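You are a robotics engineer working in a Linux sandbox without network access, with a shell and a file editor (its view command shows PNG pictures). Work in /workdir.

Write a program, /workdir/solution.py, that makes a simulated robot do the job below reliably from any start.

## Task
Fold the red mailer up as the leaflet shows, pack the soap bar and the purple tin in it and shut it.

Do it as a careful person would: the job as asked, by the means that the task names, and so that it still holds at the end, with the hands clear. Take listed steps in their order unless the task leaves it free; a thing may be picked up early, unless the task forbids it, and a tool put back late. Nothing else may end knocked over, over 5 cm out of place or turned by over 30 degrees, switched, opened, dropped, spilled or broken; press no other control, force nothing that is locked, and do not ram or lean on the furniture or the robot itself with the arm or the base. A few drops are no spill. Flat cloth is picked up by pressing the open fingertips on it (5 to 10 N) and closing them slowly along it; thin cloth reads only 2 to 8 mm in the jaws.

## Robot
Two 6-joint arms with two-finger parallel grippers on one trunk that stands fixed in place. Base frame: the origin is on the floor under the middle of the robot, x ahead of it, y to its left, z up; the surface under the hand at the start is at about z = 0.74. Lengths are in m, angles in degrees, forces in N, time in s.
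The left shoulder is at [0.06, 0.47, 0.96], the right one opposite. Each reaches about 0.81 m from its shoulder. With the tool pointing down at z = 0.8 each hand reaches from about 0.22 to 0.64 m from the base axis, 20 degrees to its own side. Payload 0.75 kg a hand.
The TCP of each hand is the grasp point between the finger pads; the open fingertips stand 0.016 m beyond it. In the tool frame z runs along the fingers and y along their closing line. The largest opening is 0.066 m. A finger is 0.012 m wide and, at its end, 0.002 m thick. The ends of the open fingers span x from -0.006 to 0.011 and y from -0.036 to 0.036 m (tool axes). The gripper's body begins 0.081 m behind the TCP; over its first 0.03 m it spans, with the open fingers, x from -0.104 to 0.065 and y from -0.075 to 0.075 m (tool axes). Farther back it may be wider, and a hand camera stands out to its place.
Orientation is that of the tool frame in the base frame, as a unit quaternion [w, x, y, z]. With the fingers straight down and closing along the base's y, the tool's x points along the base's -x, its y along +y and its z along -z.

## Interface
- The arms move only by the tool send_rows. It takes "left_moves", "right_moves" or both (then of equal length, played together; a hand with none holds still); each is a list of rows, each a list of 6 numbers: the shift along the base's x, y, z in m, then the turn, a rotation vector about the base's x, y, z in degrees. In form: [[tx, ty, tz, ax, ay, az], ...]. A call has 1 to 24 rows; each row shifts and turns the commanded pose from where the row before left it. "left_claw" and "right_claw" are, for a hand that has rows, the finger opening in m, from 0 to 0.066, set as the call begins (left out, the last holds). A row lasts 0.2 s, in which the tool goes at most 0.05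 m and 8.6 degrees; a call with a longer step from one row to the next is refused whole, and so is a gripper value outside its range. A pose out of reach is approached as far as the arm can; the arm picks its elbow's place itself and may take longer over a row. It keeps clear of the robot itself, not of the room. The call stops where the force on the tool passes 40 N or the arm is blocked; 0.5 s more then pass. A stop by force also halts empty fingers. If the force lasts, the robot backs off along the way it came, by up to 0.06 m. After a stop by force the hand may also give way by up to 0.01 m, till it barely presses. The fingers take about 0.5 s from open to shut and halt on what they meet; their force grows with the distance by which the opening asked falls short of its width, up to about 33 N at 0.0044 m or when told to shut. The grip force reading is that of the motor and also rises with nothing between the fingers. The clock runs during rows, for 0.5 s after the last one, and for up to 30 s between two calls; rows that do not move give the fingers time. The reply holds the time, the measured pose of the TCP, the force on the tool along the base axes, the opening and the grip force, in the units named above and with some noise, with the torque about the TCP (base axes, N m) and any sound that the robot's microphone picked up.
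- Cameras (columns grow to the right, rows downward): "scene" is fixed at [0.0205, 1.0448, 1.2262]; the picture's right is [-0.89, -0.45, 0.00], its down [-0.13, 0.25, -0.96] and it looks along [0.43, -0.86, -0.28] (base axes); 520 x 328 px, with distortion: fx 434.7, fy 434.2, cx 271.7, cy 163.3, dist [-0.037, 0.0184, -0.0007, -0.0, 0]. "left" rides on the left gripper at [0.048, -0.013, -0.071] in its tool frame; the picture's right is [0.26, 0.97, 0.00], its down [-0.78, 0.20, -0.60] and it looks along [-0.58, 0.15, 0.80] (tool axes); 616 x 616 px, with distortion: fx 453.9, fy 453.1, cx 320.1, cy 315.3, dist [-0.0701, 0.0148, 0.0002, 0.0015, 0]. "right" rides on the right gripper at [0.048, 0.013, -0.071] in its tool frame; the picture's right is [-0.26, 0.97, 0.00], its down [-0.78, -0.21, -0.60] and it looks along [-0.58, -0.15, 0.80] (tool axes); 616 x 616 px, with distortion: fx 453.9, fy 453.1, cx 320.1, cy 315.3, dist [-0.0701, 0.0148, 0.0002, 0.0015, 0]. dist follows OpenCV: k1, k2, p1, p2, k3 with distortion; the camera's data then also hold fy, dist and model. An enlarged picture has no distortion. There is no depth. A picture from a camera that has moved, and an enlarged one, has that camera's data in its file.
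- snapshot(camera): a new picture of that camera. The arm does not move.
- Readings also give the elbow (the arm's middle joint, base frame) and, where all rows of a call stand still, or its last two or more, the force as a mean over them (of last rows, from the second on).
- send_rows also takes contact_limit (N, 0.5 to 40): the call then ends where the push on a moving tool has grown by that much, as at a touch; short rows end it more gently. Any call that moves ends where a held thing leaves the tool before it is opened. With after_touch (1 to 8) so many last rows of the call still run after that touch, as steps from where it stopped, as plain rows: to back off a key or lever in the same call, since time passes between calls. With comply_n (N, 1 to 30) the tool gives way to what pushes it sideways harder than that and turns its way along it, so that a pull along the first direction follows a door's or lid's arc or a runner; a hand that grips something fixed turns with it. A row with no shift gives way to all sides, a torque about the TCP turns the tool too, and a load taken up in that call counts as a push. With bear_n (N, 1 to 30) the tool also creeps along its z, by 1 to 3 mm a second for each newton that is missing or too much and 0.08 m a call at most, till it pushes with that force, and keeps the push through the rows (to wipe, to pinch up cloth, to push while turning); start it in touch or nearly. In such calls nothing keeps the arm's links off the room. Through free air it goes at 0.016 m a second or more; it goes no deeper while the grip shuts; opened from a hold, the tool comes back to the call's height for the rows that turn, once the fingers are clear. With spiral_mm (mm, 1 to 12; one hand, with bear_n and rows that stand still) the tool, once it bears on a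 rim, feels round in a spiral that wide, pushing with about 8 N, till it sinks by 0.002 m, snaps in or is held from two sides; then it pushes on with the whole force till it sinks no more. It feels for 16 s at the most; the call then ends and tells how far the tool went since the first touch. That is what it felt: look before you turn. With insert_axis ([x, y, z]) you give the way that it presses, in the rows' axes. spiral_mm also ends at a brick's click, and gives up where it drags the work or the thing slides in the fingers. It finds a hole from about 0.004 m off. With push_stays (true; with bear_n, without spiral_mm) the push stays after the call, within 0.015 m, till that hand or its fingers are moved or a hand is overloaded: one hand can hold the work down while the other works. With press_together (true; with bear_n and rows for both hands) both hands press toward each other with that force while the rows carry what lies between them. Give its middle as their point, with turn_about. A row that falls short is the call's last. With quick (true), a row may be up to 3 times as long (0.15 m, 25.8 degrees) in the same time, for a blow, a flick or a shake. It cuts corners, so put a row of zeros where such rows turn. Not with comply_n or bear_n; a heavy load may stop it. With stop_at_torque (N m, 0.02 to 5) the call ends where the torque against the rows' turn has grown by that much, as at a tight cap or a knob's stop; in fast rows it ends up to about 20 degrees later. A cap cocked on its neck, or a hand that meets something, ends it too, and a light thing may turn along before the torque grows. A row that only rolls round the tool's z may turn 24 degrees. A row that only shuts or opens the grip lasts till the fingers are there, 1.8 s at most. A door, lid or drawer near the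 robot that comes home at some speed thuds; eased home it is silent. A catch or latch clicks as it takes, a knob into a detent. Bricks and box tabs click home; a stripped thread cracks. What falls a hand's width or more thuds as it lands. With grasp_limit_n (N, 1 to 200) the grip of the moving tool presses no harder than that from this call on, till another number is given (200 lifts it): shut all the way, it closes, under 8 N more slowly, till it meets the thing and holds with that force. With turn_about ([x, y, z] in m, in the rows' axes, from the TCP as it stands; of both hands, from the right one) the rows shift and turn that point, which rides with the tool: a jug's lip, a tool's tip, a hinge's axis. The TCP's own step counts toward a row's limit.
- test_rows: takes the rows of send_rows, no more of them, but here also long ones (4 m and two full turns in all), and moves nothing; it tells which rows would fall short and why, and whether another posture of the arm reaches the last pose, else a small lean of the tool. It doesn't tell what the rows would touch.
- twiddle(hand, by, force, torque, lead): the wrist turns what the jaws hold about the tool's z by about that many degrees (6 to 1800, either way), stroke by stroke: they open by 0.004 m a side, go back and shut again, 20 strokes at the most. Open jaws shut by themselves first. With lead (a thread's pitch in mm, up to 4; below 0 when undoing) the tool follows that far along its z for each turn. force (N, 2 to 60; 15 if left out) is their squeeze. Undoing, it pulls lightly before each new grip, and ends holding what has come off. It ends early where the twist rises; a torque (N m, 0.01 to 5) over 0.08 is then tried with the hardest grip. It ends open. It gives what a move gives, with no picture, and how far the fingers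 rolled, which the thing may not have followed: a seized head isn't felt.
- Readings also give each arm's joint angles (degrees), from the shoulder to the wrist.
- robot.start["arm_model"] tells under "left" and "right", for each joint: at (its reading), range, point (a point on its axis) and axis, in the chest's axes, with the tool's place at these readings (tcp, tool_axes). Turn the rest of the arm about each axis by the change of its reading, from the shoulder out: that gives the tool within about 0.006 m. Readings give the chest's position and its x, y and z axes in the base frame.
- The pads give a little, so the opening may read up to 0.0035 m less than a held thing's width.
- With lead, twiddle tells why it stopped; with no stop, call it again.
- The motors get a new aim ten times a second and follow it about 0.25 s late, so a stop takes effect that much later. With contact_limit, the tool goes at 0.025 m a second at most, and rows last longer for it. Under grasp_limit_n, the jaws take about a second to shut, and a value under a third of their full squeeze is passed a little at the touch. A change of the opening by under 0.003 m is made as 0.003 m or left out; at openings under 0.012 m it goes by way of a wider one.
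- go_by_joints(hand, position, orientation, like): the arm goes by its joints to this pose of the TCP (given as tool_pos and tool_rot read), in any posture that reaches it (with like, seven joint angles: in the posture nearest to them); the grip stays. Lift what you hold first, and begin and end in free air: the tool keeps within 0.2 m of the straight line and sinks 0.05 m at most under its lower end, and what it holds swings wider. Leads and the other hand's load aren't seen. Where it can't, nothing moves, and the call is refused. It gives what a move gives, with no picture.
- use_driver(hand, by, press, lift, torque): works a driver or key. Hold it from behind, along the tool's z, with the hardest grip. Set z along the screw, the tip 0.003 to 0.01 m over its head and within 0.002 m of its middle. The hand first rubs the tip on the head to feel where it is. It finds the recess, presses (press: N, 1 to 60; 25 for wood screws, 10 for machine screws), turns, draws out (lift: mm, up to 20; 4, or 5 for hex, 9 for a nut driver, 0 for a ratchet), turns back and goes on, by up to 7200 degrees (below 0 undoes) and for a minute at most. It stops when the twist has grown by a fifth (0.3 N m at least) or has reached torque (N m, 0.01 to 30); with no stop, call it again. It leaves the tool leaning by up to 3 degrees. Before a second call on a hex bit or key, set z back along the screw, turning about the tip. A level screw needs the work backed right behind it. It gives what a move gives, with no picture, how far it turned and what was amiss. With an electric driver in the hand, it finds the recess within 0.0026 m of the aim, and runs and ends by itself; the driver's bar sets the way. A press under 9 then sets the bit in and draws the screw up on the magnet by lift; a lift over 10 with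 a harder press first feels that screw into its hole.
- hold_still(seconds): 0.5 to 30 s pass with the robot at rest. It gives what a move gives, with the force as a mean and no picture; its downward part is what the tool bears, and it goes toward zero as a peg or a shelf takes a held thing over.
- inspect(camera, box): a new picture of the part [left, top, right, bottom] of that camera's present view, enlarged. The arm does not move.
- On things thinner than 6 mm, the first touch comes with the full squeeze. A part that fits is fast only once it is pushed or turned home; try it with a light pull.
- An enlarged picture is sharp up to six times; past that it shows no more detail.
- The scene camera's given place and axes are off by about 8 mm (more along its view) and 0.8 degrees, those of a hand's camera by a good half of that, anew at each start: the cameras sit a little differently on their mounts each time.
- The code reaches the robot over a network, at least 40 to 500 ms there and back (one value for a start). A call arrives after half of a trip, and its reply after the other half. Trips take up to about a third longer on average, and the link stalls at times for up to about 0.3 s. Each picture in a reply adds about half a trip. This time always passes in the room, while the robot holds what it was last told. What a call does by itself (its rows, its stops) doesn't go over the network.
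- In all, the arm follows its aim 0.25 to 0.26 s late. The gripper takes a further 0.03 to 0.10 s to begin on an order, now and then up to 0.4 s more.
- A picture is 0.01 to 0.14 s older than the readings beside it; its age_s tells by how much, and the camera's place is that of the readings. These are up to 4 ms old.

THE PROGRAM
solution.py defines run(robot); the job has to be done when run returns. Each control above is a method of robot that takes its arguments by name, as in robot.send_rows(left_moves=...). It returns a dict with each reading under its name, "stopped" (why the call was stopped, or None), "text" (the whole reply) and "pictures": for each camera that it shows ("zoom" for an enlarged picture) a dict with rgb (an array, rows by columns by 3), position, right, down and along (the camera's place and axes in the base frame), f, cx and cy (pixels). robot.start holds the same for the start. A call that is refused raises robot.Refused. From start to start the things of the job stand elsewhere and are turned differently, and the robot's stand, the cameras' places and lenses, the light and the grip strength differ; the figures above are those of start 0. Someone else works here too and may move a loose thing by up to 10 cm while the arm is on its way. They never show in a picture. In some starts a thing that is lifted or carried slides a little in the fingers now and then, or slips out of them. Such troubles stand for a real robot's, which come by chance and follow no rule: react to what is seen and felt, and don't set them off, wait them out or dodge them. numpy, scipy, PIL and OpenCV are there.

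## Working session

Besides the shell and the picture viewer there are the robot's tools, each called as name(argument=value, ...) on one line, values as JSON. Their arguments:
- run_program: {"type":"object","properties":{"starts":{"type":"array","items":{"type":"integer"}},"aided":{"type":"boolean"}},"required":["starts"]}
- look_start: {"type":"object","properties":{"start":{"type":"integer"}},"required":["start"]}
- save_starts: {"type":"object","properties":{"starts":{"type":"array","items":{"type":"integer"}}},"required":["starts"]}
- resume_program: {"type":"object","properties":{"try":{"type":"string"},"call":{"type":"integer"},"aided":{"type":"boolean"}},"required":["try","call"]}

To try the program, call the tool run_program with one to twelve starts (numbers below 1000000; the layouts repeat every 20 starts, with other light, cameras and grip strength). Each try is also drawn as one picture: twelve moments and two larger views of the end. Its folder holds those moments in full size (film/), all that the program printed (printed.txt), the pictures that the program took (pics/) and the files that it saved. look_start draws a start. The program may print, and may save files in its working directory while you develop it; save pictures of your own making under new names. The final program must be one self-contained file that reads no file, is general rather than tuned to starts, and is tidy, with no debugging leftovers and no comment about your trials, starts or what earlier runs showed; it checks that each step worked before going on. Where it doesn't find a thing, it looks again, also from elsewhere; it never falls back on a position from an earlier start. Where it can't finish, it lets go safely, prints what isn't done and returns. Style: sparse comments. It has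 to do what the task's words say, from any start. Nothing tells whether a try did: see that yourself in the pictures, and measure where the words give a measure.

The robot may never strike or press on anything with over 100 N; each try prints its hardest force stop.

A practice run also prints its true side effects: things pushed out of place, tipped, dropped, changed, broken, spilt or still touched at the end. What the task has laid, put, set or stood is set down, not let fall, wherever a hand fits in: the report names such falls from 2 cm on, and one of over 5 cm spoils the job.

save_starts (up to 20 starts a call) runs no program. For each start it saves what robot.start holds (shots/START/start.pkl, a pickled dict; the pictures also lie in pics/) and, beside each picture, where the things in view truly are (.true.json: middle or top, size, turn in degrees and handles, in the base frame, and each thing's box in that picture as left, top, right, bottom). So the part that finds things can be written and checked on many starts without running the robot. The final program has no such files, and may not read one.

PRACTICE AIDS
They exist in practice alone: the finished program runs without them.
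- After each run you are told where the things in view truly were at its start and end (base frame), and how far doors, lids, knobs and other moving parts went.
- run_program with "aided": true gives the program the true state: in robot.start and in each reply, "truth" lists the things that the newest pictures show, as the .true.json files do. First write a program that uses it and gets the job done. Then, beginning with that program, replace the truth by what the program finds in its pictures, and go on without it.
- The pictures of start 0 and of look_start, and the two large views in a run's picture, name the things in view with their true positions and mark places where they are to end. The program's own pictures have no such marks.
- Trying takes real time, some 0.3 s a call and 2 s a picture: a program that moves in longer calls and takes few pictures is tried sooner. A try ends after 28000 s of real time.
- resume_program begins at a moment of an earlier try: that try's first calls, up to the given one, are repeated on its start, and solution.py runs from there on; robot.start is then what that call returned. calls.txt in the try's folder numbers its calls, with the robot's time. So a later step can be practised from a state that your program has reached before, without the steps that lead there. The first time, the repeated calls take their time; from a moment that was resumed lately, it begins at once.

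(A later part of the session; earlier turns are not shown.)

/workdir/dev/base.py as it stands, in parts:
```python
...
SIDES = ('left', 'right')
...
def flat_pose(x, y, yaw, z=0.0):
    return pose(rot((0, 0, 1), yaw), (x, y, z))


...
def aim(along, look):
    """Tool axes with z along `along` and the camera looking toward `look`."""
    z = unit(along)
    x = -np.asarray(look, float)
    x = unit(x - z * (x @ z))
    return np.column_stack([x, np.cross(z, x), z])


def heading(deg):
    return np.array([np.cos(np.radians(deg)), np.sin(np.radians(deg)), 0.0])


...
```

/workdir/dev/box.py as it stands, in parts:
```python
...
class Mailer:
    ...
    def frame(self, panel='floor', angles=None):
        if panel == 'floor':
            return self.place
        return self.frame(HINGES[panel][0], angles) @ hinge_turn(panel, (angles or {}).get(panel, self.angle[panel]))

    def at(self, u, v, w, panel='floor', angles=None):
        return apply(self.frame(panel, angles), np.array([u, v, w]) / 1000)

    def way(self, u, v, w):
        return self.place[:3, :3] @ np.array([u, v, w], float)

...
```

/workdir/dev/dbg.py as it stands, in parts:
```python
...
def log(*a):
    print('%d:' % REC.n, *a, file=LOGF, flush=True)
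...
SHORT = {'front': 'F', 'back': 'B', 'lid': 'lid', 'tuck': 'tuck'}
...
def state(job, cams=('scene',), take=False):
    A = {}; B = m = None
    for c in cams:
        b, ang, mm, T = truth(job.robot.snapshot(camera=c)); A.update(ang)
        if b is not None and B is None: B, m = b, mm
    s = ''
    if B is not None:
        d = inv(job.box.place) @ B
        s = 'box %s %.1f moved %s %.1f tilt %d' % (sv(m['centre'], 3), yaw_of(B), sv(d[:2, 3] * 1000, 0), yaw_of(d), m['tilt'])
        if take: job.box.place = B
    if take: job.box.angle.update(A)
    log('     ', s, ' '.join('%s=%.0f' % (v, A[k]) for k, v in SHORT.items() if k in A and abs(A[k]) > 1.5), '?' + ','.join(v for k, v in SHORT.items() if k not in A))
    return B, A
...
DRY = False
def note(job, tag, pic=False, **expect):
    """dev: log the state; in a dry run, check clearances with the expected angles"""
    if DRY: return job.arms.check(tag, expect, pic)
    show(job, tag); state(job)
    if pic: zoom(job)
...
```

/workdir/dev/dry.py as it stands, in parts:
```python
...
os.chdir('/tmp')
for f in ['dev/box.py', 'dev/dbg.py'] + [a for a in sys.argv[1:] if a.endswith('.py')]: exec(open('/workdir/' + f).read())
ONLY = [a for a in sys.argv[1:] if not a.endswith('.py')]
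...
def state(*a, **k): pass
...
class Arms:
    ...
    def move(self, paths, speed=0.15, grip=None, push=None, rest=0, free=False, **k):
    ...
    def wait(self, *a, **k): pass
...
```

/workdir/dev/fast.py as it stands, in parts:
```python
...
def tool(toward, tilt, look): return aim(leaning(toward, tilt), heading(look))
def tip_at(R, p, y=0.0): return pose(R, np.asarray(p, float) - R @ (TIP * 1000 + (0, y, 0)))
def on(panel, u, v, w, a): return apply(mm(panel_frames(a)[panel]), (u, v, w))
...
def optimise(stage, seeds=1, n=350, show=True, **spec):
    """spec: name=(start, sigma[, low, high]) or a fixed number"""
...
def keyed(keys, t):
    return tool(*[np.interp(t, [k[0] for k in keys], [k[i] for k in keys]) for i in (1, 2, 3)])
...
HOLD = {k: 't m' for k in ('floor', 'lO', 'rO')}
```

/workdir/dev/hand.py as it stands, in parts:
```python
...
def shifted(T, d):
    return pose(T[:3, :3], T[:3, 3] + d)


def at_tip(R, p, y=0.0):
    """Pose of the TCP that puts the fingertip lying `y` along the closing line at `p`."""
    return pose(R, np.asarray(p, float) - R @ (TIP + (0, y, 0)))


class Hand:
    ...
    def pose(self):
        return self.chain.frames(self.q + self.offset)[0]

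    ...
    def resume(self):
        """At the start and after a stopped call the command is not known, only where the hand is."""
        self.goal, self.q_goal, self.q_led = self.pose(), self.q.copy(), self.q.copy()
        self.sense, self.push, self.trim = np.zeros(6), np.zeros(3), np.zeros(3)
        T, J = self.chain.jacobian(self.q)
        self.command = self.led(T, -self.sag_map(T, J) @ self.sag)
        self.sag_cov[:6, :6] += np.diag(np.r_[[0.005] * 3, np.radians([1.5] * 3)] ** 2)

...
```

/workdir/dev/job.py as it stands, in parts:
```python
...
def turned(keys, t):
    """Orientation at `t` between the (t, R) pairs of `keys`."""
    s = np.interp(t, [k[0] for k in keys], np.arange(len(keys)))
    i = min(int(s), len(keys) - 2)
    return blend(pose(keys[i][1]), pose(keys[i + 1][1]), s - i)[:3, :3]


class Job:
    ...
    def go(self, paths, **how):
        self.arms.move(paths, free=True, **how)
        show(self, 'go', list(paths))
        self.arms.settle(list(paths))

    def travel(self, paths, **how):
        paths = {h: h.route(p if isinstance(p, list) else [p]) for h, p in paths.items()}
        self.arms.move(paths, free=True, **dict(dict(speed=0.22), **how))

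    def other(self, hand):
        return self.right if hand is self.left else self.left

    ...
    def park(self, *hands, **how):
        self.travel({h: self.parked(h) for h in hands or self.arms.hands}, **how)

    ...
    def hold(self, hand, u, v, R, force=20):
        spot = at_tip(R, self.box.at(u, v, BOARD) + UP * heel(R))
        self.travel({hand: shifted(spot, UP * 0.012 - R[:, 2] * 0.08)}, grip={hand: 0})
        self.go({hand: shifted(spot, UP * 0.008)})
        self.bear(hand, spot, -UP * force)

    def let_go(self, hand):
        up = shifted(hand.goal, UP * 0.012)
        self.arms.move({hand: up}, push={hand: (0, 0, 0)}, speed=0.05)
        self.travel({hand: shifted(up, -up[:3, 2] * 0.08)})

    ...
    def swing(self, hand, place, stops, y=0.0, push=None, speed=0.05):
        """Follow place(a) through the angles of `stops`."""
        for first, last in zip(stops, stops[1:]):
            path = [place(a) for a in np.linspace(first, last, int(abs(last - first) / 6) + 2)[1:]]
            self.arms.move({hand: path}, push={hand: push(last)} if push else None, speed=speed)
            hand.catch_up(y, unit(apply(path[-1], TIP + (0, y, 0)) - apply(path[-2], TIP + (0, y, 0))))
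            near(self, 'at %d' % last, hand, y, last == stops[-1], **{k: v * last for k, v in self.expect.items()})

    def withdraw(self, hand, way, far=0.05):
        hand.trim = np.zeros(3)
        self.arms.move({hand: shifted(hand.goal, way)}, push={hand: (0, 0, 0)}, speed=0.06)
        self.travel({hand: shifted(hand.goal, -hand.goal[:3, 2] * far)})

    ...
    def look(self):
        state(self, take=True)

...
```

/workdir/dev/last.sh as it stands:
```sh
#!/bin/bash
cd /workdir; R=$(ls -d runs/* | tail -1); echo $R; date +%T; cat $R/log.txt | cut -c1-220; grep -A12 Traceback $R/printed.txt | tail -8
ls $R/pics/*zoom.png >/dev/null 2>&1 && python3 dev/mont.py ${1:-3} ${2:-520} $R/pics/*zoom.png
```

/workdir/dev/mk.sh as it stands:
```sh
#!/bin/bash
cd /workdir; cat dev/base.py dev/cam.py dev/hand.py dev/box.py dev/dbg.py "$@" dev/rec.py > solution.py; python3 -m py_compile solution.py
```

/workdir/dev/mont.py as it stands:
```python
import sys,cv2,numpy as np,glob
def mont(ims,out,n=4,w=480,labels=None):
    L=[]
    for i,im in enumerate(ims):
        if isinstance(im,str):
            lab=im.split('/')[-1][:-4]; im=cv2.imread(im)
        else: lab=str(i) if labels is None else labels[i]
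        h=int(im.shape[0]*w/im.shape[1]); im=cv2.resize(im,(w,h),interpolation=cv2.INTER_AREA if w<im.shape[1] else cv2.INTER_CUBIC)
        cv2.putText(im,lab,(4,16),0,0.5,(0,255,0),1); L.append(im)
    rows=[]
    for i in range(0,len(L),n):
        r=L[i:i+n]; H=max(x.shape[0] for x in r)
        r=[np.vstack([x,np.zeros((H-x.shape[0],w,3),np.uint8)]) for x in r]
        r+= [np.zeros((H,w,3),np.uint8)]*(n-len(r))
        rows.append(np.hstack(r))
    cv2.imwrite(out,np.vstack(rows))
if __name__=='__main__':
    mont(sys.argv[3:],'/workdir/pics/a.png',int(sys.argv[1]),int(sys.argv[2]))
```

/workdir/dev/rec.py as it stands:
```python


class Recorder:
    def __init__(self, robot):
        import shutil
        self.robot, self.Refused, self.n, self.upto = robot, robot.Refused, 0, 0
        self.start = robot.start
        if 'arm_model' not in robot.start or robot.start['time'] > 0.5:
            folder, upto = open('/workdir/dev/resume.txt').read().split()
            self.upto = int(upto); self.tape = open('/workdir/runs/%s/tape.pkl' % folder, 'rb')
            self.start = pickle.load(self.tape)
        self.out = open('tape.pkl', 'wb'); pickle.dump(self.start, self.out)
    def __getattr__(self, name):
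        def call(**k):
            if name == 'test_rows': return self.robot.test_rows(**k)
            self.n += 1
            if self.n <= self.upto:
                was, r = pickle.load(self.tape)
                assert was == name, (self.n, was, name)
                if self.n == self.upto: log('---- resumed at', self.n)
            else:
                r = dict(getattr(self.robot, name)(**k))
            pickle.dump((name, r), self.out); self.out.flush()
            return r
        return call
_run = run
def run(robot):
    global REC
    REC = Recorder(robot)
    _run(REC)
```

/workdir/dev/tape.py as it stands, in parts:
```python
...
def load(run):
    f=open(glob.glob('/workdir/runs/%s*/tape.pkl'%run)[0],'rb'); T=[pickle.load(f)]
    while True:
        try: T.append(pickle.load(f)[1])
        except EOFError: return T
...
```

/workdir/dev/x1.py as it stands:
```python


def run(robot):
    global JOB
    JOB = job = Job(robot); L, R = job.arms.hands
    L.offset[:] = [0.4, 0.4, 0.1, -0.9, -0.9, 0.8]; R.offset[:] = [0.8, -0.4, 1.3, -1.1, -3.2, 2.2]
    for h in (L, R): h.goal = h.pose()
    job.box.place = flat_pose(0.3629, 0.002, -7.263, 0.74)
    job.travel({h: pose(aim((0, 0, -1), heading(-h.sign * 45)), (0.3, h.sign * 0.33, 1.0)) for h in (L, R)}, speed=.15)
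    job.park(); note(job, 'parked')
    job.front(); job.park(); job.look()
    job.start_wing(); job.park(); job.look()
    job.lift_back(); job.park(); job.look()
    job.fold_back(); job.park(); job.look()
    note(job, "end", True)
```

```bash
cd /workdir; cat > dev/o3.py <<'EOF'
exec(open('/workdir/dev/fast.py').read())
def sided(s, H, P): return dict(left=P, right=H) if s > 0 else dict(left=H, right=P)
def vec(a, b, k): return tool(np.degrees(np.arctan2(b, a)), np.hypot(a, b), k)
def ear(end, a0, b0, k0, a1, b1, k1, a2, b2, k2, r, h, hu, hv, ha, hb, hk, top=145, first='B', sides=(-1, 1)):
    for s in sides:
        c, o = ('l', 'r') if s > 0 else ('r', 'l')
        Rh = vec(ha, s * hb, s * hk); H = tip_at(Rh, (hu, s * hv, 3 + 6.5 * abs(Rh[2, 0]) + 2.5 * abs(Rh[2, 1]))), 0
        for a in (-8, 40, 75, 110, top):
            A = dict(F=80, B=80, rW=29); A[c + end + 'e'] = max(a, 0)
            if end != first: A[c + first + 'e'] = 88
            if s > 0: A.update(rFe=86, rBe=86)
            f = lambda *v: np.interp(a, (0, 75, top), v)
            R = vec(f(a0, a1, a2), s * f(b0, b1, b2), s * f(k0, k1, k2)); u = (54 + h) * (1 if end == 'B' else -1)
            p = on(c + end + 'e', u, s * (84.8 + r), -5 if a >= 0 else -12, A)
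            yield A, sided(s, H, (tip_at(R, p), 0)), {SIDES[s < 0]: {c + end + 'e': 't m'}, SIDES[s > 0]: HOLD}
    yield (26 - abs(hv - 120) * .1, 'offset')
if __name__ == '__main__':
  PL = dict(x=368, y=-3, yaw=-2)
  if sys.argv[1] == 'a':
   for hk in (0, 90):
    optimise(ear, 1, 500, end='B', a0=(-6, 6), b0=(-54, 6), k0=(-92, 20), a1=(17, 6), b1=(-14, 6), k1=(-7, 20), a2=(29, 6), b2=(-2, 6), k2=(38, 20), r=(37, 2, 33, 40), h=(24, 4, 14, 26), hu=(0, 10), hv=(-50, 10, -70, 0), ha=(15, 8), hb=(30, 8), hk=(hk, 30), **PL)
  else:
   for hk, k in ((0, 40), (90, -90)):
    optimise(ear, 1, 500, end='B', a0=(3, 6), b0=(-52, 6), k0=(k, 20), a1=(10, 6), b1=(-52, 6), k1=(k, 20), a2=(15, 6), b2=(-52, 6), k2=(k*.6, 20), r=(37, 2, 33, 40), h=(24, 4, 14, 26), hu=(0, 10), hv=(-26, 10, -70, 0), ha=(20, 8), hb=(8, 8), hk=(hk, 30), **PL)
EOF
(python3 dev/o3.py a > /tmp/a1 & python3 dev/o3.py b > /tmp/a2; wait; cat /tmp/a1 /tmp/a2 | sed 's/x=368 y=-3 yaw=-2//')
```

```text
ear -10.9 end=B  a0=-3 b0=-50 k0=-86 a1=20 b1=-8 k1=3 a2=33 b2=-1 k2=42 r=40 h=26 hu=-17 hv=-56 ha=3 hb=39 hk=-43 | -7 r f+-rFe@5; -1 l f+-lFe@0; 3 r q5@1; 4 r rail-rW@1; 5 l cam-F@9
ear -11.6 end=B  a0=5 b0=-50 k0=-93 a1=12 b1=-16 k1=-18 a2=25 b2=-3 k2=69 r=35 h=24 hu=-11 hv=-30 ha=5 hb=22 hk=112 | -9 hands block-cam@4; -9 hands cam-block@9; -4 r f+-rFe@5; -4 r rail-rW@4; -3 l rail-lW@9
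ear -6.6 end=B  a0=-3 b0=-48 k0=56 a1=10 b1=-45 k1=-12 a2=18 b2=-42 k2=8 r=39 h=26 hu=-2 hv=-44 ha=9 hb=0 hk=177 | -5 r rail-rW@4; -2 r q4@4; -1 l block-lW@9; -0 r q5@4; 1 l q5@9
ear -4.8 end=B  a0=-4 b0=-40 k0=-93 a1=4 b1=-47 k1=-78 a2=13 b2=-55 k2=-53 r=33 h=26 hu=-3 hv=-38 ha=10 hb=2 hk=174 | -2 r block-rW@4; -2 r q4@4; -1 l block-lW@9; 3 l q4@9; 5 l f--lBe@5
```

```bash
cd /workdir; cat > dev/o3.py <<'EOF'
exec(open('/workdir/dev/fast.py').read())
def sided(s, H, P): return dict(left=P, right=H) if s > 0 else dict(left=H, right=P)
def ear(end, t0, l0, k0, t1, l1, k1, r, h, top=148, first='B', sides=(-1, 1)):
    for s in sides:
        c, o = ('l', 'r') if s > 0 else ('r', 'l')
        for a in (-8, 40, 75, 110, top):
            A = dict(F=80, B=80, rW=29); A[c + end + 'e'] = max(a, 0)
            if end != first: A[c + first + 'e'] = 90
            R = keyed([(0, s * t0, l0, s * k0), (top, s * t1, l1, s * k1)], a); u = (54 + h) * (1 if end == 'B' else -1)
            p = on(c + end + 'e', u, s * (84.8 + r), -3 if a >= 0 else -12, A)
            yield A, {SIDES[s < 0]: (tip_at(R, p), 0)}, {SIDES[s < 0]: {c + end + 'e': 't m f' if a > 0 else 't m'}}
if __name__ == '__main__':
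  PL = dict(x=368, y=-3, yaw=-2); end = sys.argv[1]
  for first in 'BF':
   for k in (-90, 0):
    optimise(ear, 1, 300, end=end, first=first, t0=(-95, 10), l0=(42, 6), k0=(k, 20), t1=(-80 if end == 'B' else -100, 10), l1=(54, 6), k1=(k*.6, 20), r=(36, 2, 33, 38), h=(22, 4, 14, 26), **PL)
EOF
(python3 dev/o3.py B > /tmp/a1 & python3 dev/o3.py F > /tmp/a2; wait; cat /tmp/a1 /tmp/a2 | sed 's/x=368 y=-3 yaw=-2//')
```

```text
ear -5.0 end=B first=B  t0=-119 l0=49 k0=-123 t1=-80 l1=62 k1=-60 r=33 h=26 | -2 r rail-rW@4; -1 r q4@4; -0 l f+-B@9; 0 l table@9; 0 r table@4
ear -5.1 end=B first=B  t0=-117 l0=48 k0=-117 t1=-78 l1=61 k1=-58 r=33 h=26 | -3 r q4@4; -2 r rail-rW@4; 0 l block-lW@9; 1 l q4@9; 3 l table@9
ear -5.0 end=B first=F  t0=-119 l0=49 k0=-123 t1=-80 l1=62 k1=-60 r=33 h=26 | -2 r rail-rW@4; -1 r q4@4; -0 l f+-B@9; 0 l table@9; 0 r table@4
ear -6.0 end=B first=F  t0=-101 l0=48 k0=-59 t1=-77 l1=59 k1=-53 r=34 h=26 | -4 r rail-rW@4; -3 r q4@4; -2 l block-lW@9; 1 l q4@9; 3 l rail-lW@5
ear -2.1 end=F first=B  t0=-94 l0=47 k0=-93 t1=-102 l1=46 k1=-67 r=35 h=25 | 1 l f--F@9; 1 r f+-F@4; 3 r rail-rW@3; 4 l f+-lFe@5; 4 r f--rFe@0
ear 0.5 end=F first=B  t0=-92 l0=42 k0=-20 t1=-99 l1=51 k1=23 r=37 h=26 | 3 l block-lW@9; 3 r f--F@4; 6 l f+-lFe@5; 6 r f--rFe@0; 8 r rail-rW@3
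ear -2.6 end=F first=F  t0=-99 l0=50 k0=-97 t1=-101 l1=46 k1=-67 r=36 h=23 | 1 l f--F@9; 1 r f+-F@4; 1 r block-rW@3; 3 l f+-lFe@5; 3 r f--rFe@0
ear 0.5 end=F first=F  t0=-92 l0=42 k0=-20 t1=-99 l1=51 k1=23 r=37 h=26 | 3 l block-lW@9; 3 r f--F@4; 6 l f+-lFe@5; 6 r f--rFe@0; 8 r rail-rW@3
```

```bash
cd /workdir; cat >> dev/job.py <<'EOF'

    def ears(self, hand):
        box, s, holder = self.box, hand.sign, self.other(hand)
        self.hold(holder, 0, -s * 118, box.tool(s * 90, 30, 0))
        for end, first, last in ((1, (-105, 47, -100), (-79, 59, -57)), (-1, (-92, 43, -20), (-99, 51, 20))):
            ear = '%s %s ear' % (hand.side, 'back' if end > 0 else 'front')
            keys = [(a, box.tool(s * toward, tilt, s * look)) for a, (toward, tilt, look) in ((0, first), (148, last))]

            def place(a):
                return at_tip(turned(keys, a), box.at(end * 79, s * 120, -4, ear, {ear: a}))
            start = place(-16)
            self.travel({hand: shifted(start, -start[:3, 2] * 0.07)}, grip={hand: 0})
            self.go({hand: start})
            note(self, 'beside')
            self.expect = {SHORT[ear]: 1}
            self.swing(hand, place, (-16, 45, 90, 120, 140, 152), 0, lambda a: box.frame(ear, {ear: a})[:3, 2] * a / 90)
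            self.arms.wait(8)
            state(self)
            hand.trim = np.zeros(3)
            self.arms.move({hand: [place(a) for a in (135, 120, 105, 90, 75)]}, push={hand: (0, 0, 0)})
            self.withdraw(hand, box.way(0, s * 0.01, 0), 0.09)
            note(self, 'off', True, **{SHORT[ear]: 88})
        self.let_go(holder)
EOF
python3 - <<'EOF'
s=open('dev/x1.py').read()
i=s.index('    note(job, "end", True)')
s=s[:i]+'''    for h in (R, L):
        job.ears(h); job.park(); job.look()
    note(job, "end", True)
'''
open('dev/x1.py','w').write(s)
s=open('dev/dbg.py').read()
s=s.replace("    if take: job.box.angle.update(A)\n","    if take: job.box.angle.update(A); job.box.angle.update(getattr(job, 'seen', {}))\n    job.seen = dict(getattr(job, 'seen', {}), **A)\n    if take: job.box.angle.update(A)\n")
open('dev/dbg.py','w').write(s)
EOF
python3 dev/dry.py dev/job.py dev/x1.py | cut -c1-220 | tail -n 29 | sed 's/. box -1 f.1-.O@...; //';  dev/mk.sh dev/job.py dev/x1.py; echo "027_start1 170" > dev/resume.txt; tail -5 runs/027_start1/calls.txt
```

```text
beside           r box 3 f+1-rBe@1.0 | q [27, 41, 101, 71, 47, -119]
at 45            r box -1 f+1-rBe@1.0; r table 28 cam-@1.0 | q [30, 37, 113, 92, 43, -124]
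at 90            r box -1 f+1-rBe@0.3; r table 23 cam-@1.0 | q [35, 36, 118, 113, 41, -125]
at 120           r box -0 f-1-rBe@1.0; r table 20 cam-@1.0 | q [38, 38, 118, 125, 40, -124]
at 140           r box -1 f-1-rBe@1.0; r table 17 cam-@1.0 | q [40, 39, 117, 133, 39, -122]
at 152           r box -2 f-1-rBe@1.0; r table 15 rail-@1.0 | q [41, 39, 115, 135, 39, -121]
off              r box 6 f-1-rBe@0.1; r table 18 cam-@0.1 | q [21, 23, 128, 92, 47, -121]
beside           r box -4 f-1-rFe@1.0 | q [47, 27, 131, 118, 28, -75]
at 45            r box -3 f+1-rFe@1.0 | q [40, 29, 126, 104, 33, -57]
at 90            r box -1 f+1-rFe@0.5 | q [40, 33, 119, 100, 35, -44]
at 120           r box -1 f+1-rFe@1.0; r table 25 rail-@1.0 | q [41, 35, 116, 101, 36, -38]
at 140           r box -2 f+1-rFe@1.0; r table 21 rail-@1.0 | q [42, 36, 115, 103, 37, -35]
at 152           r box -2 f+1-rFe@1.0; r table 19 rail-@1.0 | q [43, 36, 115, 105, 37, -34]
off              r box 6 f+1-rFe@0.1; r table 23 rail-@0.1 | q [29, 16, 132, 84, 40, -39]
beside           l box 3 f-1-lBe@1.0; r box -1 f-1-rO@0.7 | q [26, 50, 80, 56, 62, -113]
at 45            l box -1 f-1-lBe@1.0; l table 28 cam-@1.0; r box -1 f-1-rO@0.2 | q [26, 44, 96, 70, 55, -113]
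at 90            l box -1 f-1-lBe@0.3; l table 23 cam-@1.0; r box -1 f-1-rO@0.3 | q [30, 42, 104, 86, 50, -111]
at 120           l box -0 f+1-lBe@1.0; l table 20 cam-@1.0; r box -1 f-1-rO@0.5 | q [32, 42, 105, 96, 47, -109]
at 140           l box -1 f+1-lBe@1.0; l table 17 cam-@1.0; r box -1 f-1-rO@0.5 | q [34, 43, 105, 103, 45, -106]
at 152           l box -2 f+1-lBe@1.0; l table 15 rail-@1.0; r box -1 f-1-rO@1.0 | q [35, 44, 104, 105, 44, -105]
off              l box 6 f+1-lBe@0.1; l table 18 cam-@0.1; r box -1 f-1-rO@0.1 | q [17, 32, 108, 70, 59, -110]
beside           l box -4 f+1-lFe@1.0; r box -1 f-1-rO@0.1 | q [36, 30, 123, 85, 38, -62]
at 45            l box -3 f-1-lFe@1.0; r box -1 f-1-rO@0.3 | q [33, 34, 114, 76, 43, -47]
at 90            l box -1 f-1-lFe@0.5; r box -1 f-1-rO@0.5 | q [34, 37, 108, 75, 46, -34]
at 120           l box -1 f-1-lFe@1.0; l table 25 rail-@1.0; r box -1 f-1-rO@0.5 | q [35, 39, 106, 77, 47, -29]
at 140           l box -2 f-1-lFe@1.0; l table 21 rail-@1.0; r box -1 f-1-rO@1.0 | q [36, 40, 105, 79, 48, -26]
at 152           l box -2 f-1-lFe@1.0; l table 19 rail-@1.0; r box -1 f-1-rO@1.0 | q [37, 40, 106, 80, 47, -25]
off              l box 6 f-1-lFe@0.1; l table 23 rail-@0.1; r box -1 f-1-rO@0.1 | q [22, 25, 115, 63, 54, -33]
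end              r box 11 f-1-rO@0.0 | q [32, 0, 116, 10, 59, -63] [32, 0, 116, 10, 59, -63]
169 214.0 s send_rows
170 217.0 s send_rows
171 217.1 s snapshot
172 217.2 s snapshot
173 217.4 s inspect
```

```bash
cd /workdir; sed -i 's/start = place(-16)/start = shifted(place(0), box.way(end * 0.02, 0, 0))/; s/(-16, 45, 90, 120, 140, 152)/(0, 45, 90, 120, 140, 152)/' dev/job.py; python3 dev/dry.py dev/job.py dev/x1.py beside | cut -c1-220 | tail -n 4 | sed 's/. box -1 f.1-.O@...; //';  dev/mk.sh dev/job.py dev/x1.py
```

```text
beside           r box 14 f+1-rBe@1.0 | q [26, 42, 99, 69, 48, -118]
beside           r box 7 f-1-rFe@1.0; r plat 28 cam-p@0.9 | q [48, 26, 133, 121, 29, -77]
beside           l box 11 f+1-lO@0.0; r box -1 f-1-rO@0.7 | q [25, 52, 76, 55, 63, -111]
beside           l box 7 f+1-lFe@1.0; r box -1 f-1-rO@0.1 | q [36, 29, 126, 87, 37, -64]
```

resume_program(try="runs/027_start1", call=170, aided=true)

```text
start 1: the program crashed; ended at 217 s after 0 calls; force stops 0; side effects: none; picture: runs/028_start1/film.png
truly, at the start (base frame, m): red mailer middle [0.363, 0.002, 0.741], turned -97.0 degrees; soap bar middle [0.655, 0.265, 0.749], turned -63.0 degrees; red mailer inside top [0.367, 0.001, 0.743], turned -97.0 degrees; purple tin middle [0.62, -0.215, 0.749], turned 115.0 degrees; red mailer right outer wall middle [0.348, -0.113, 0.741], turned to -0.0 degrees (shut 90.0, open 0.0); red mailer right wall top middle [0.345, -0.144, 0.741], turned to 0.0 degrees (shut 90.0, open 0.0); red mailer right front ear middle [0.27, -0.096, 0.741], turned to -0.0 degrees (shut 90.0, open 0.0); red mailer right inner wall middle [0.341, -0.174, 0.741], turned to 0.0 degrees (shut 90.0, open 0.0); red mailer right back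 ear middle [0.429, -0.116, 0.741], turned to 0.0 degrees (shut 90.0, open 0.0); red mailer front wall middle [0.282, 0.012, 0.741], turned to 0.0 degrees (shut 90.0, open 0.0); red mailer back wall middle [0.444, -0.008, 0.741], turned to -0.0 degrees (shut 90.0, open 0.0); red mailer right lid wing middle [0.512, -0.115, 0.741], turned to 0.0 degrees (shut 90.0, open 0.0); red mailer lid middle [0.523, -0.018, 0.741], turned to -0.0 degrees (shut 90.0, open 0.0); red mailer left outer wall middle [0.378, 0.117, 0.741], turned to -0.0 degrees (shut 90.0, open 0.0); red mailer left front ear middle [0.297, 0.12, 0.741], turned to -0.0 degrees (shut 90.0, open 0.0); red mailer left back ear middle [0.456, 0.1, 0.741], turned to 0.0 degrees (shut 90.0, open 0.0)
truly, at the end (base frame, m): red mailer middle [0.371, -0.004, 0.742], turned -93.0 degrees; soap bar middle [0.655, 0.265, 0.749], turned -63.0 degrees; red mailer inside top [0.375, -0.004, 0.743], turned -93.0 degrees; purple tin middle [0.62, -0.215, 0.749], turned 115.0 degrees; red mailer right lid wing middle [0.43, -0.101, 0.85], turned to 29.4 degrees (shut 90.0, open 0.0); red mailer right inner wall middle [0.363, -0.181, 0.742], turned to -0.0 degrees (shut 90.0, open 0.0); red mailer left inner wall middle [0.379, 0.173, 0.742], turned to -0.0 degrees (shut 90.0, open 0.0); orange salt slab middle [0.33, -0.384, 0.753], turned -94.0 degrees; red mailer left lid wing middle [0.447, 0.09, 0.848], turned to 0.2 degrees (shut 90.0, open 0.0); red mailer right wall top middle [0.364, -0.151, 0.742], turned to -0.0 degrees (shut 90.0, open 0.0); red mailer right front ear middle [0.307, -0.11, 0.767], turned to -1.2 degrees (shut 90.0, open 0.0); red mailer left front ear middle [0.317, 0.107, 0.767],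 turned to -1.2 degrees (shut 90.0, open 0.0); red mailer left wall top middle [0.377, 0.143, 0.742], turned to 0.6 degrees (shut 90.0, open 0.0); pink salt slab middle [0.42, -0.386, 0.753], turned -94.0 degrees; red mailer right back ear middle [0.425, -0.115, 0.767], turned to -1.0 degrees (shut 90.0, open 0.0); red mailer right outer wall middle [0.366, -0.12, 0.742], turned to 0.0 degrees (shut 90.0, open 0.0)
truly, parts that move: red mailer right outer wall turns from 90 (shut) to 0 (open) degrees: -0 at the start, -0 to -0 on the way, 0 at the end; red mailer right wall top turns from 90 (shut) to 0 (open) degrees: 0 at the start, 0 to 0 on the way, -0 at the end; red mailer right front ear turns from 90 (shut) to 0 (open) degrees: -0 at the start, -1.2 to -0 on the way, -1.2 at the end; red mailer right inner wall turns from 90 (shut) to 0 (open) degrees: 0 at the start, 0 to 0 on the way, -0 at the end; red mailer right back ear turns from 90 (shut) to 0 (open) degrees: 0 at the start, -4.5 to 0.1 on the way, -1 at the end; red mailer front wall turns from 90 (shut) to 0 (open) degrees: 0 at the start, 0 to 80.2 on the way, 80.2 at the end; red mailer back wall turns from 90 (shut) to 0 (open) degrees: -0 at the start, -0 to 137.6 on the way, 79.5 at the end; red mailer right lid wing turns from 90 (shut) to 0 (open) degrees: 0 at the start, 0 to 29.4 on the way, 29.4 at the end
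Traceback (most recent call last):
  File "solution.py", line 731, in run
    _run(REC)
    ~~~~^^^^^
  File "solution.py", line 698, in run
    job.fold_back(); job.park(); job.look()
    ~~~~~~~~~~~~~^^
  File "solution.py", line 650, in fold_back
    self.go({hand: start})
    ~~~~~~~^^^^^^^^^^^^^^^
  File "solution.py", line 477, in go
    self.arms.settle(list(paths))
    ~~~~~~~~~~~~~~~~^^^^^^^^^^^^^
  File "solution.py", line 338, in settle
    self.move({h: h.goal for h in off}, rest=1, free=True)
    ~~~~~~~~~^^^^^^^^^^^^^^^^^^^^^^^^^^^^^^^^^^^^^^^^^^^^^
  File "solution.py", line 310, in move
    self.take(self.robot.send_rows(**args))
              ~~~~~~~~~~~~~~~~~~~~^^^^^^^^
  File "solution.py", line 720, in call
    assert was == name, (self.n, was, name)
           ^^^^^^^^^^^
AssertionError: (146, 'snapshot', 'send_rows')
```

```bash
cd /workdir; dev/last.sh 4 400 | sed 's/ ?.*//' | awk -F: '$1>170 || $1+0==0' | cut -c1-160
```

```text
runs/028_start1
  File "solution.py", line 731, in run
    _run(REC)
    ~~~~^^^^^
  File "solution.py", line 698, in run
    job.fold_back(); job.park(); job.look()
    ~~~~~~~~~~~~~^^
  File "solution.py", line 650, in fold_back
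    self.go({hand: start})
```

View /workdir/pics/a.png

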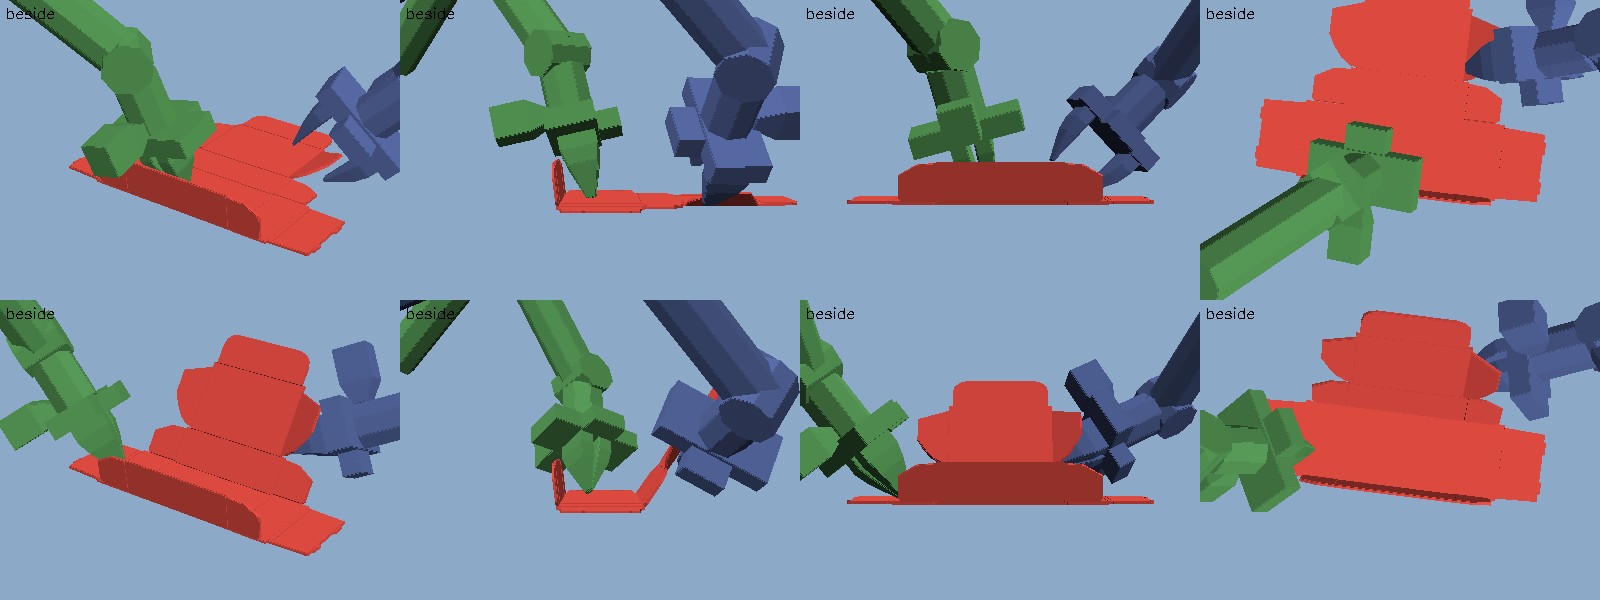

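```bash
cd /workdir; python3 - <<'EOF'
s=open('dev/dbg.py').read()
s=s.replace("    if take: job.box.angle.update(A); job.box.angle.update(getattr(job, 'seen', {}))\n    job.seen = dict(getattr(job, 'seen', {}), **A)\n    if take: job.box.angle.update(A)\n","    job.seen = dict(getattr(job, 'seen', {}), **A)\n    if take: job.box.angle.update(job.seen if REC.n > 169 else A)\n")
s+='''
def stages(job, todo):
    """dev: run the stages, saving a checkpoint after each; on a resume go on from the checkpoint"""
    first = 0
    if not DRY and REC.saved:
        first, hands, box, more = REC.saved
        for h, d in zip(job.arms.hands, hands): h.__dict__.update(d)
        job.box.__dict__.update(box); job.__dict__.update(more); job.arms.reply = dict(text='', stopped=None)
    for i, f in enumerate(todo):
        if i < first: continue
        f()
        if not DRY:
            more = {k: v for k, v in job.__dict__.items() if k not in ('robot', 'arms', 'left', 'right', 'box', 'eyes')}
            pickle.dump((i + 1, [{k: v for k, v in h.__dict__.items() if k != 'chain'} for h in job.arms.hands], job.box.__dict__, more), open('ck%d.pkl' % REC.n, 'wb'))
            log('==== checkpoint after stage', i)
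'''
open('dev/dbg.py','w').write(s)
s=open('dev/rec.py').read()
s=s.replace("        self.start = robot.start\n","        self.start, self.saved = robot.start, None\n")
s=s.replace("            self.start = pickle.load(self.tape)\n","""            self.start = pickle.load(self.tape)
            path = '/workdir/runs/%s/ck%s.pkl' % (folder, upto)
            if os.path.exists(path): self.saved = pickle.load(open(path, 'rb')); self.n = self.upto
""")
open('dev/rec.py','w').write(s)
open('dev/x1.py','w').write('''

def run(robot):
    global JOB
    JOB = job = Job(robot); L, R = job.arms.hands
    L.offset[:] = [0.4, 0.4, 0.1, -0.9, -0.9, 0.8]; R.offset[:] = [0.8, -0.4, 1.3, -1.1, -3.2, 2.2]
    for h in (L, R): h.goal = h.pose()
    job.box.place = flat_pose(0.3629, 0.002, -7.263, 0.74)
    def begin():
        job.travel({h: pose(aim((0, 0, -1), heading(-h.sign * 45)), (0.3, h.sign * 0.33, 1.0)) for h in (L, R)}, speed=.15)
        job.park(); note(job, 'parked')
    def S(f, *a): return lambda: (f(*a), job.park(), job.look())
    stages(job, [begin, S(job.front), S(job.start_wing), S(job.lift_back), S(job.fold_back), S(job.ears, R), S(job.ears, L),
    ])
    note(job, "end", True)
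''')
EOF
cat > dev/res.sh <<'EOF'
#!/bin/bash
# res.sh RUN CALL: build and set the resume point
cd /workdir; echo "$(basename runs/$1_*) $2" > dev/resume.txt; dev/mk.sh dev/job.py dev/x1.py; cat dev/resume.txt
EOF
chmod +x dev/res.sh; dev/res.sh 027 170
```

```text
027_start1 170
```

resume_program(try="runs/027_start1", call=170, aided=true)

```text
start 1: the program ran to its end; ended at 344 s after 107 calls; force stops 0; side effects: none; picture: runs/029_start1/film.png
truly, at the start (base frame, m): red mailer middle [0.363, 0.002, 0.741], turned -97.0 degrees; soap bar middle [0.655, 0.265, 0.749], turned -63.0 degrees; red mailer inside top [0.367, 0.001, 0.743], turned -97.0 degrees; purple tin middle [0.62, -0.215, 0.749], turned 115.0 degrees; red mailer right outer wall middle [0.348, -0.113, 0.741], turned to -0.0 degrees (shut 90.0, open 0.0); red mailer right wall top middle [0.345, -0.144, 0.741], turned to 0.0 degrees (shut 90.0, open 0.0); red mailer right front ear middle [0.27, -0.096, 0.741], turned to -0.0 degrees (shut 90.0, open 0.0); red mailer right inner wall middle [0.341, -0.174, 0.741], turned to 0.0 degrees (shut 90.0, open 0.0); red mailer right back ear middle [0.429, -0.116, 0.741], turned to 0.0 degrees (shut 90.0, open 0.0); red mailer front wall middle [0.282, 0.012, 0.741], turned to 0.0 degrees (shut 90.0, open 0.0); red mailer back wall middle [0.444, -0.008, 0.741], turned to -0.0 degrees (shut 90.0, open 0.0); red mailer right lid wing middle [0.512, -0.115, 0.741], turned to 0.0 degrees (shut 90.0, open 0.0); red mailer lid middle [0.523, -0.018, 0.741], turned to -0.0 degrees (shut 90.0, open 0.0); red mailer left outer wall middle [0.378, 0.117, 0.741], turned to -0.0 degrees (shut 90.0, open 0.0); red mailer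 left front ear middle [0.297, 0.12, 0.741], turned to -0.0 degrees (shut 90.0, open 0.0); red mailer left back ear middle [0.456, 0.1, 0.741], turned to 0.0 degrees (shut 90.0, open 0.0)
truly, at the end (base frame, m): red mailer middle [0.372, -0.005, 0.742], turned -92.0 degrees; soap bar middle [0.655, 0.265, 0.749], turned -63.0 degrees; red mailer inside top [0.376, -0.005, 0.743], turned -92.0 degrees; purple tin middle [0.62, -0.215, 0.749], turned 115.0 degrees; red mailer right inner wall middle [0.365, -0.182, 0.742], turned to 0.2 degrees (shut 90.0, open 0.0); red mailer left inner wall middle [0.38, 0.172, 0.742], turned to -0.0 degrees (shut 90.0, open 0.0); red mailer right lid wing middle [0.458, -0.103, 0.844], turned to 29.4 degrees (shut 90.0, open 0.0); orange salt slab middle [0.33, -0.384, 0.753], turned -94.0 degrees; red mailer right wall top middle [0.366, -0.152, 0.742], turned to 0.4 degrees (shut 90.0, open 0.0); red mailer left wall top middle [0.378, 0.142, 0.742], turned to 0.6 degrees (shut 90.0, open 0.0); red mailer right front ear middle [0.326, -0.088, 0.775], turned to 91.2 degrees (shut 90.0, open 0.0); pink salt slab middle [0.42, -0.386, 0.753], turned -94.0 degrees; red mailer left lid wing middle [0.475, 0.088, 0.84], turned to 0.2 degrees (shut 90.0, open 0.0); red mailer left front ear middle [0.333, 0.08, 0.775], turned to 93.3 degrees (shut 90.0, open 0.0); red mailer right outer wall middle [0.367, -0.121, 0.741], turned to -0.0 degrees (shut 90.0, open 0.0); red mailer right back ear middle [0.412, -0.094, 0.775], turned to 85.1 degrees (shut 90.0, open 0.0)
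truly, parts that move: red mailer right outer wall turns from 90 (shut) to 0 (open) degrees: -0 at the start, -1.1 to 3.2 on the way, -0 at the end; red mailer right wall top turns from 90 (shut) to 0 (open) degrees: 0 at the start, 0 to 0.4 on the way, 0.4 at the end; red mailer right front ear turns from 90 (shut) to 0 (open) degrees: -0 at the start, -1.2 to 154.1 on the way, 91.2 at the end; red mailer right inner wall turns from 90 (shut) to 0 (open) degrees: 0 at the start, 0 to 0.2 on the way, 0.2 at the end; red mailer right back ear turns from 90 (shut) to 0 (open) degrees: 0 at the start, -1 to 144 on the way, 85.1 at the end; red mailer front wall turns from 90 (shut) to 0 (open) degrees: 0 at the start, 0 to 94.1 on the way, 67.2 at the end; red mailer back wall turns from 90 (shut) to 0 (open) degrees: -0 at the start, -0 to 87.6 on the way, 65.2 at the end; red mailer right lid wing turns from 90 (shut) to 0 (open) degrees: 0 at the start, 0 to 29.4 on the way, 29.4 at the end
```

```bash
cd /workdir; dev/last.sh 4 400 | sed 's/ ?.*//' | awk -F: '$1>170 || $1+0==0' | cut -c1-160
```

```text
runs/029_start1
171:       box (0.371 -0.004 0.742) -3.0 moved (-1 -0) -1.0 tilt 0 rW=29
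171: ==== checkpoint after stage 4
173: go | l (-1 119 12) e(-1 1 -0) F(-1 2 2) w0.0  
178: go | r (84 -120 24) e(-0 -0 -1) F(-4 -1 2) w0.0  
178: beside | l (-3 120 1) e(-3 2 -0) F(-8 11 30) w0.0 | r (84 -120 24) e(-0 -0 -1) F(-4 -1 2) w0.0  
179:       box (0.371 -0.004 0.741) -2.7 moved (-0 -0) 0.3 tilt 0 B=80 rW=29
181: at 45 r (41.3 -114.8 31.0) goal (38 -114 30) F (4 -1 -3) w0 box (-0 -0) -0.0  rBe=32 rW=29  
183: at 90 r (23.1 -88.8 34.1) goal (24 -90 32) F (3 1 -3) w0 box (-0 -0) 0.3  B=80 rBe=92  
185: at 120 r (23.4 -72.3 31.4) goal (26 -72 32) F (0 -1 2) w0 box (-0 -1) 0.4  F=80 B=74 rBe=114  
187: at 140 r (33.3 -59.9 31.2) goal (32 -61 31) F (-2 -2 2) w0 box (-0 -1) 0.4  F=80 B=69 rBe=135  
189: at 152 r (37.1 -55.9 31.2) goal (37 -56 30) F (-2 -3 2) w0 box (-0 -1) 0.4  F=80 B=68 rBe=142  
192:       box (0.371 -0.004 0.741) -2.6 moved (-0 -1) 0.4 tilt 0 F=80 B=68 rBe=144
195: off | l (-2 120 1) e(-2 2 -0) F(-7 11 30) w0.0 | r (30 -180 85) e(0 2 1) F(3 1 -3) w0.0  
196:       box (0.371 -0.004 0.742) -2.0 moved (-0 -0) 1.0 tilt 0 rBe=85 rW=29
199: go | r (-83 -120 25) e(0 0 -0) F(-2 -2 2) w0.0  
199: beside | l (-2 120 1) e(-2 2 -0) F(-6 8 30) w0.0 | r (-83 -120 25) e(0 0 -0) F(-2 -2 2) w0.0  
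200:       box (0.371 -0.005 0.742) -2.5 moved (-0 -1) 0.5 tilt 0 F=80 rBe=85
202: at 45 r (-39.7 -113.4 27.5) goal (-38 -114 30) F (-4 -3 2) w0 box (-0 -1) 0.5  F=94 rFe=35 rBe=85  
204: at 90 r (-23.5 -89.1 30.3) goal (-24 -90 32) F (-2 -3 2) w0 box (0 -1) 0.7  F=83 rFe=90 rBe=85 rW=29  
206: at 120 r (-24.8 -70.8 30.2) goal (-26 -72 32) F (-1 -2 2) w0 box (0 -1) 0.6  F=73 B=68 rFe=123 rBe=85  
208: at 140 r (-31.0 -61.0 29.6) goal (-32 -61 31) F (-1 -2 2) w0 box (0 -1) 0.6  F=71 B=68 rFe=140 rBe=85  
210: at 152 r (-35.6 -54.4 30.7) goal (-37 -56 30) F (1 -0 1) w0 box (0 -1) 0.6  F=70 B=68 rFe=151 rBe=85  
213:       box (0.372 -0.005 0.742) -2.2 moved (0 -1) 0.8 tilt 0 F=70 B=68 rFe=154 rBe=85
216: off | l (-2 119 1) e(-2 1 -0) F(-6 9 30) w0.0 | r (-19 -174 94) e(-0 0 1) F(2 2 -3) w0.0  
217:       box (0.372 -0.005 0.742) -2.0 moved (0 -1) 1.0 tilt 0 rFe=91 rBe=85 rW=29
222:       box (0.371 -0.005 0.741) -2.0 moved (-0 -1) 1.0 tilt 0 rFe=91 rBe=85 rW=29
222: ==== checkpoint after stage 5
224: go | r (1 -117 12) e(1 1 -0) F(-2 -2 1) w0.0  
231: go | l (88 120 22) e(-0 -0 -1) F(-3 2 2) w0.0  
231: beside | l (88 120 22) e(-0 -0 -1) F(-3 2 2) w0.0 | r (-3 -121 2) e(-3 -3 -0) F(-7 -7 28) w0.0  
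232:       box (0.371 -0.005 0.742) -2.3 moved (0 0) -0.3 tilt 0 B=68 rFe=91 rBe=85 rW=29
234: at 45 l (46.0 115.6 32.1) goal (44 114 33) F (5 -1 -3) w0 box (0 0) -0.3 tilt 2 B=87 lBe=23 rFe=91 rBe=85 rO=2  
236: at 90 l (31.1 90.2 38.8) goal (31 90 38) F (3 0 -3) w0 box (0 -0) -0.3 tilt 3 B=86 lBe=83 rFe=91 rBe=85 rO=3  
238: at 120 l (30.5 71.1 37.2) goal (32 72 37) F (-0 1 1) w0 box (0 1) -0.3  B=70 lBe=117 rFe=91 rBe=85  
240: at 140 l (37.5 60.8 36.0) goal (38 61 35) F (-3 2 2) w0 box (1 1) -0.3  B=67 lBe=135 rFe=91 rBe=85  
242: at 152 l (42.3 55.1 33.9) goal (43 56 33) F (-3 2 2) w0 box (1 1) -0.3  B=65 lBe=146 rFe=91 rBe=85  
245:       box (0.372 -0.004 0.742) -2.3 moved (1 1) -0.3 tilt 0 B=65 lBe=147 rFe=91 rBe=85
248: off | l (36 182 90) e(-0 -1 1) F(3 -1 -2) w0.0 | r (-2 -120 2) e(-2 -2 0) F(-7 -8 30) w0.0  
249:       box (0.372 -0.004 0.742) -2.3 moved (1 1) -0.3 tilt 0 F=70 lBe=87 rFe=91 rBe=85 rW=29
252: go | l (-87 121 23) e(0 1 0) F(-2 2 2) w0.0  
252: beside | l (-87 121 23) e(0 1 0) F(-2 2 2) w0.0 | r (-2 -120 2) e(-2 -2 0) F(-7 -6 30) w0.0  
253:       box (0.372 -0.004 0.742) -2.5 moved (1 1) -0.5 tilt 0 F=70 lBe=87 rFe=91 rBe=85 rW=29
255: at 45 l (-43.7 114.0 30.4) goal (-43 114 32) F (-3 3 0) w0 box (1 1) -0.5  F=92 lFe=29 lBe=87 rFe=91 rBe=85 rW=29  
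257: at 90 l (-29.9 89.6 36.3) goal (-29 90 37) F (-3 2 1) w0 box (1 1) -0.5  F=89 lFe=87 lBe=87 rFe=91 rBe=85 rW=29  
259: at 120 l (-31.7 71.4 35.7) goal (-31 72 36) F (-2 3 1) w0 box (1 1) -0.5  F=70 B=65 lFe=123 lBe=87 rFe=91 rBe=85  
261: at 140 l (-37.2 60.8 33.9) goal (-37 61 34) F (-2 2 2) w0 box (1 1) -0.5  F=68 B=65 lFe=142 lBe=87 rFe=91 rBe=85  
263: at 152 l (-41.9 55.4 33.3) goal (-42 56 32) F (2 1 1) w0 box (1 1) -0.5  F=67 B=65 lFe=153 lBe=87 rFe=91 rBe=85  
266:       box (0.372 -0.004 0.741) -2.5 moved (1 1) -0.5 tilt 0 F=67 B=65 lFe=158 lBe=87 rFe=91 rBe=85
269: off | l (-25 174 98) e(-0 -0 1) F(3 -1 -2) w0.0 | r (-2 -120 2) e(-2 -2 0) F(-7 -7 29) w0.0  
270:       box (0.372 -0.004 0.741) -2.5 moved (1 1) -0.5 tilt 0 F=67 lFe=93 lBe=87 rFe=91 rBe=85 rW=29
275:       box (0.372 -0.005 0.742) -2.0 moved (0 0) 0.0 tilt 0 lFe=93 rFe=91 rBe=85 rW=29
275: ==== checkpoint after stage 6
275: end  
276:       box (0.372 -0.005 0.742) -2.0 moved (0 0) 0.0 tilt 0 lFe=93 rFe=91 rBe=85 rW=29
```

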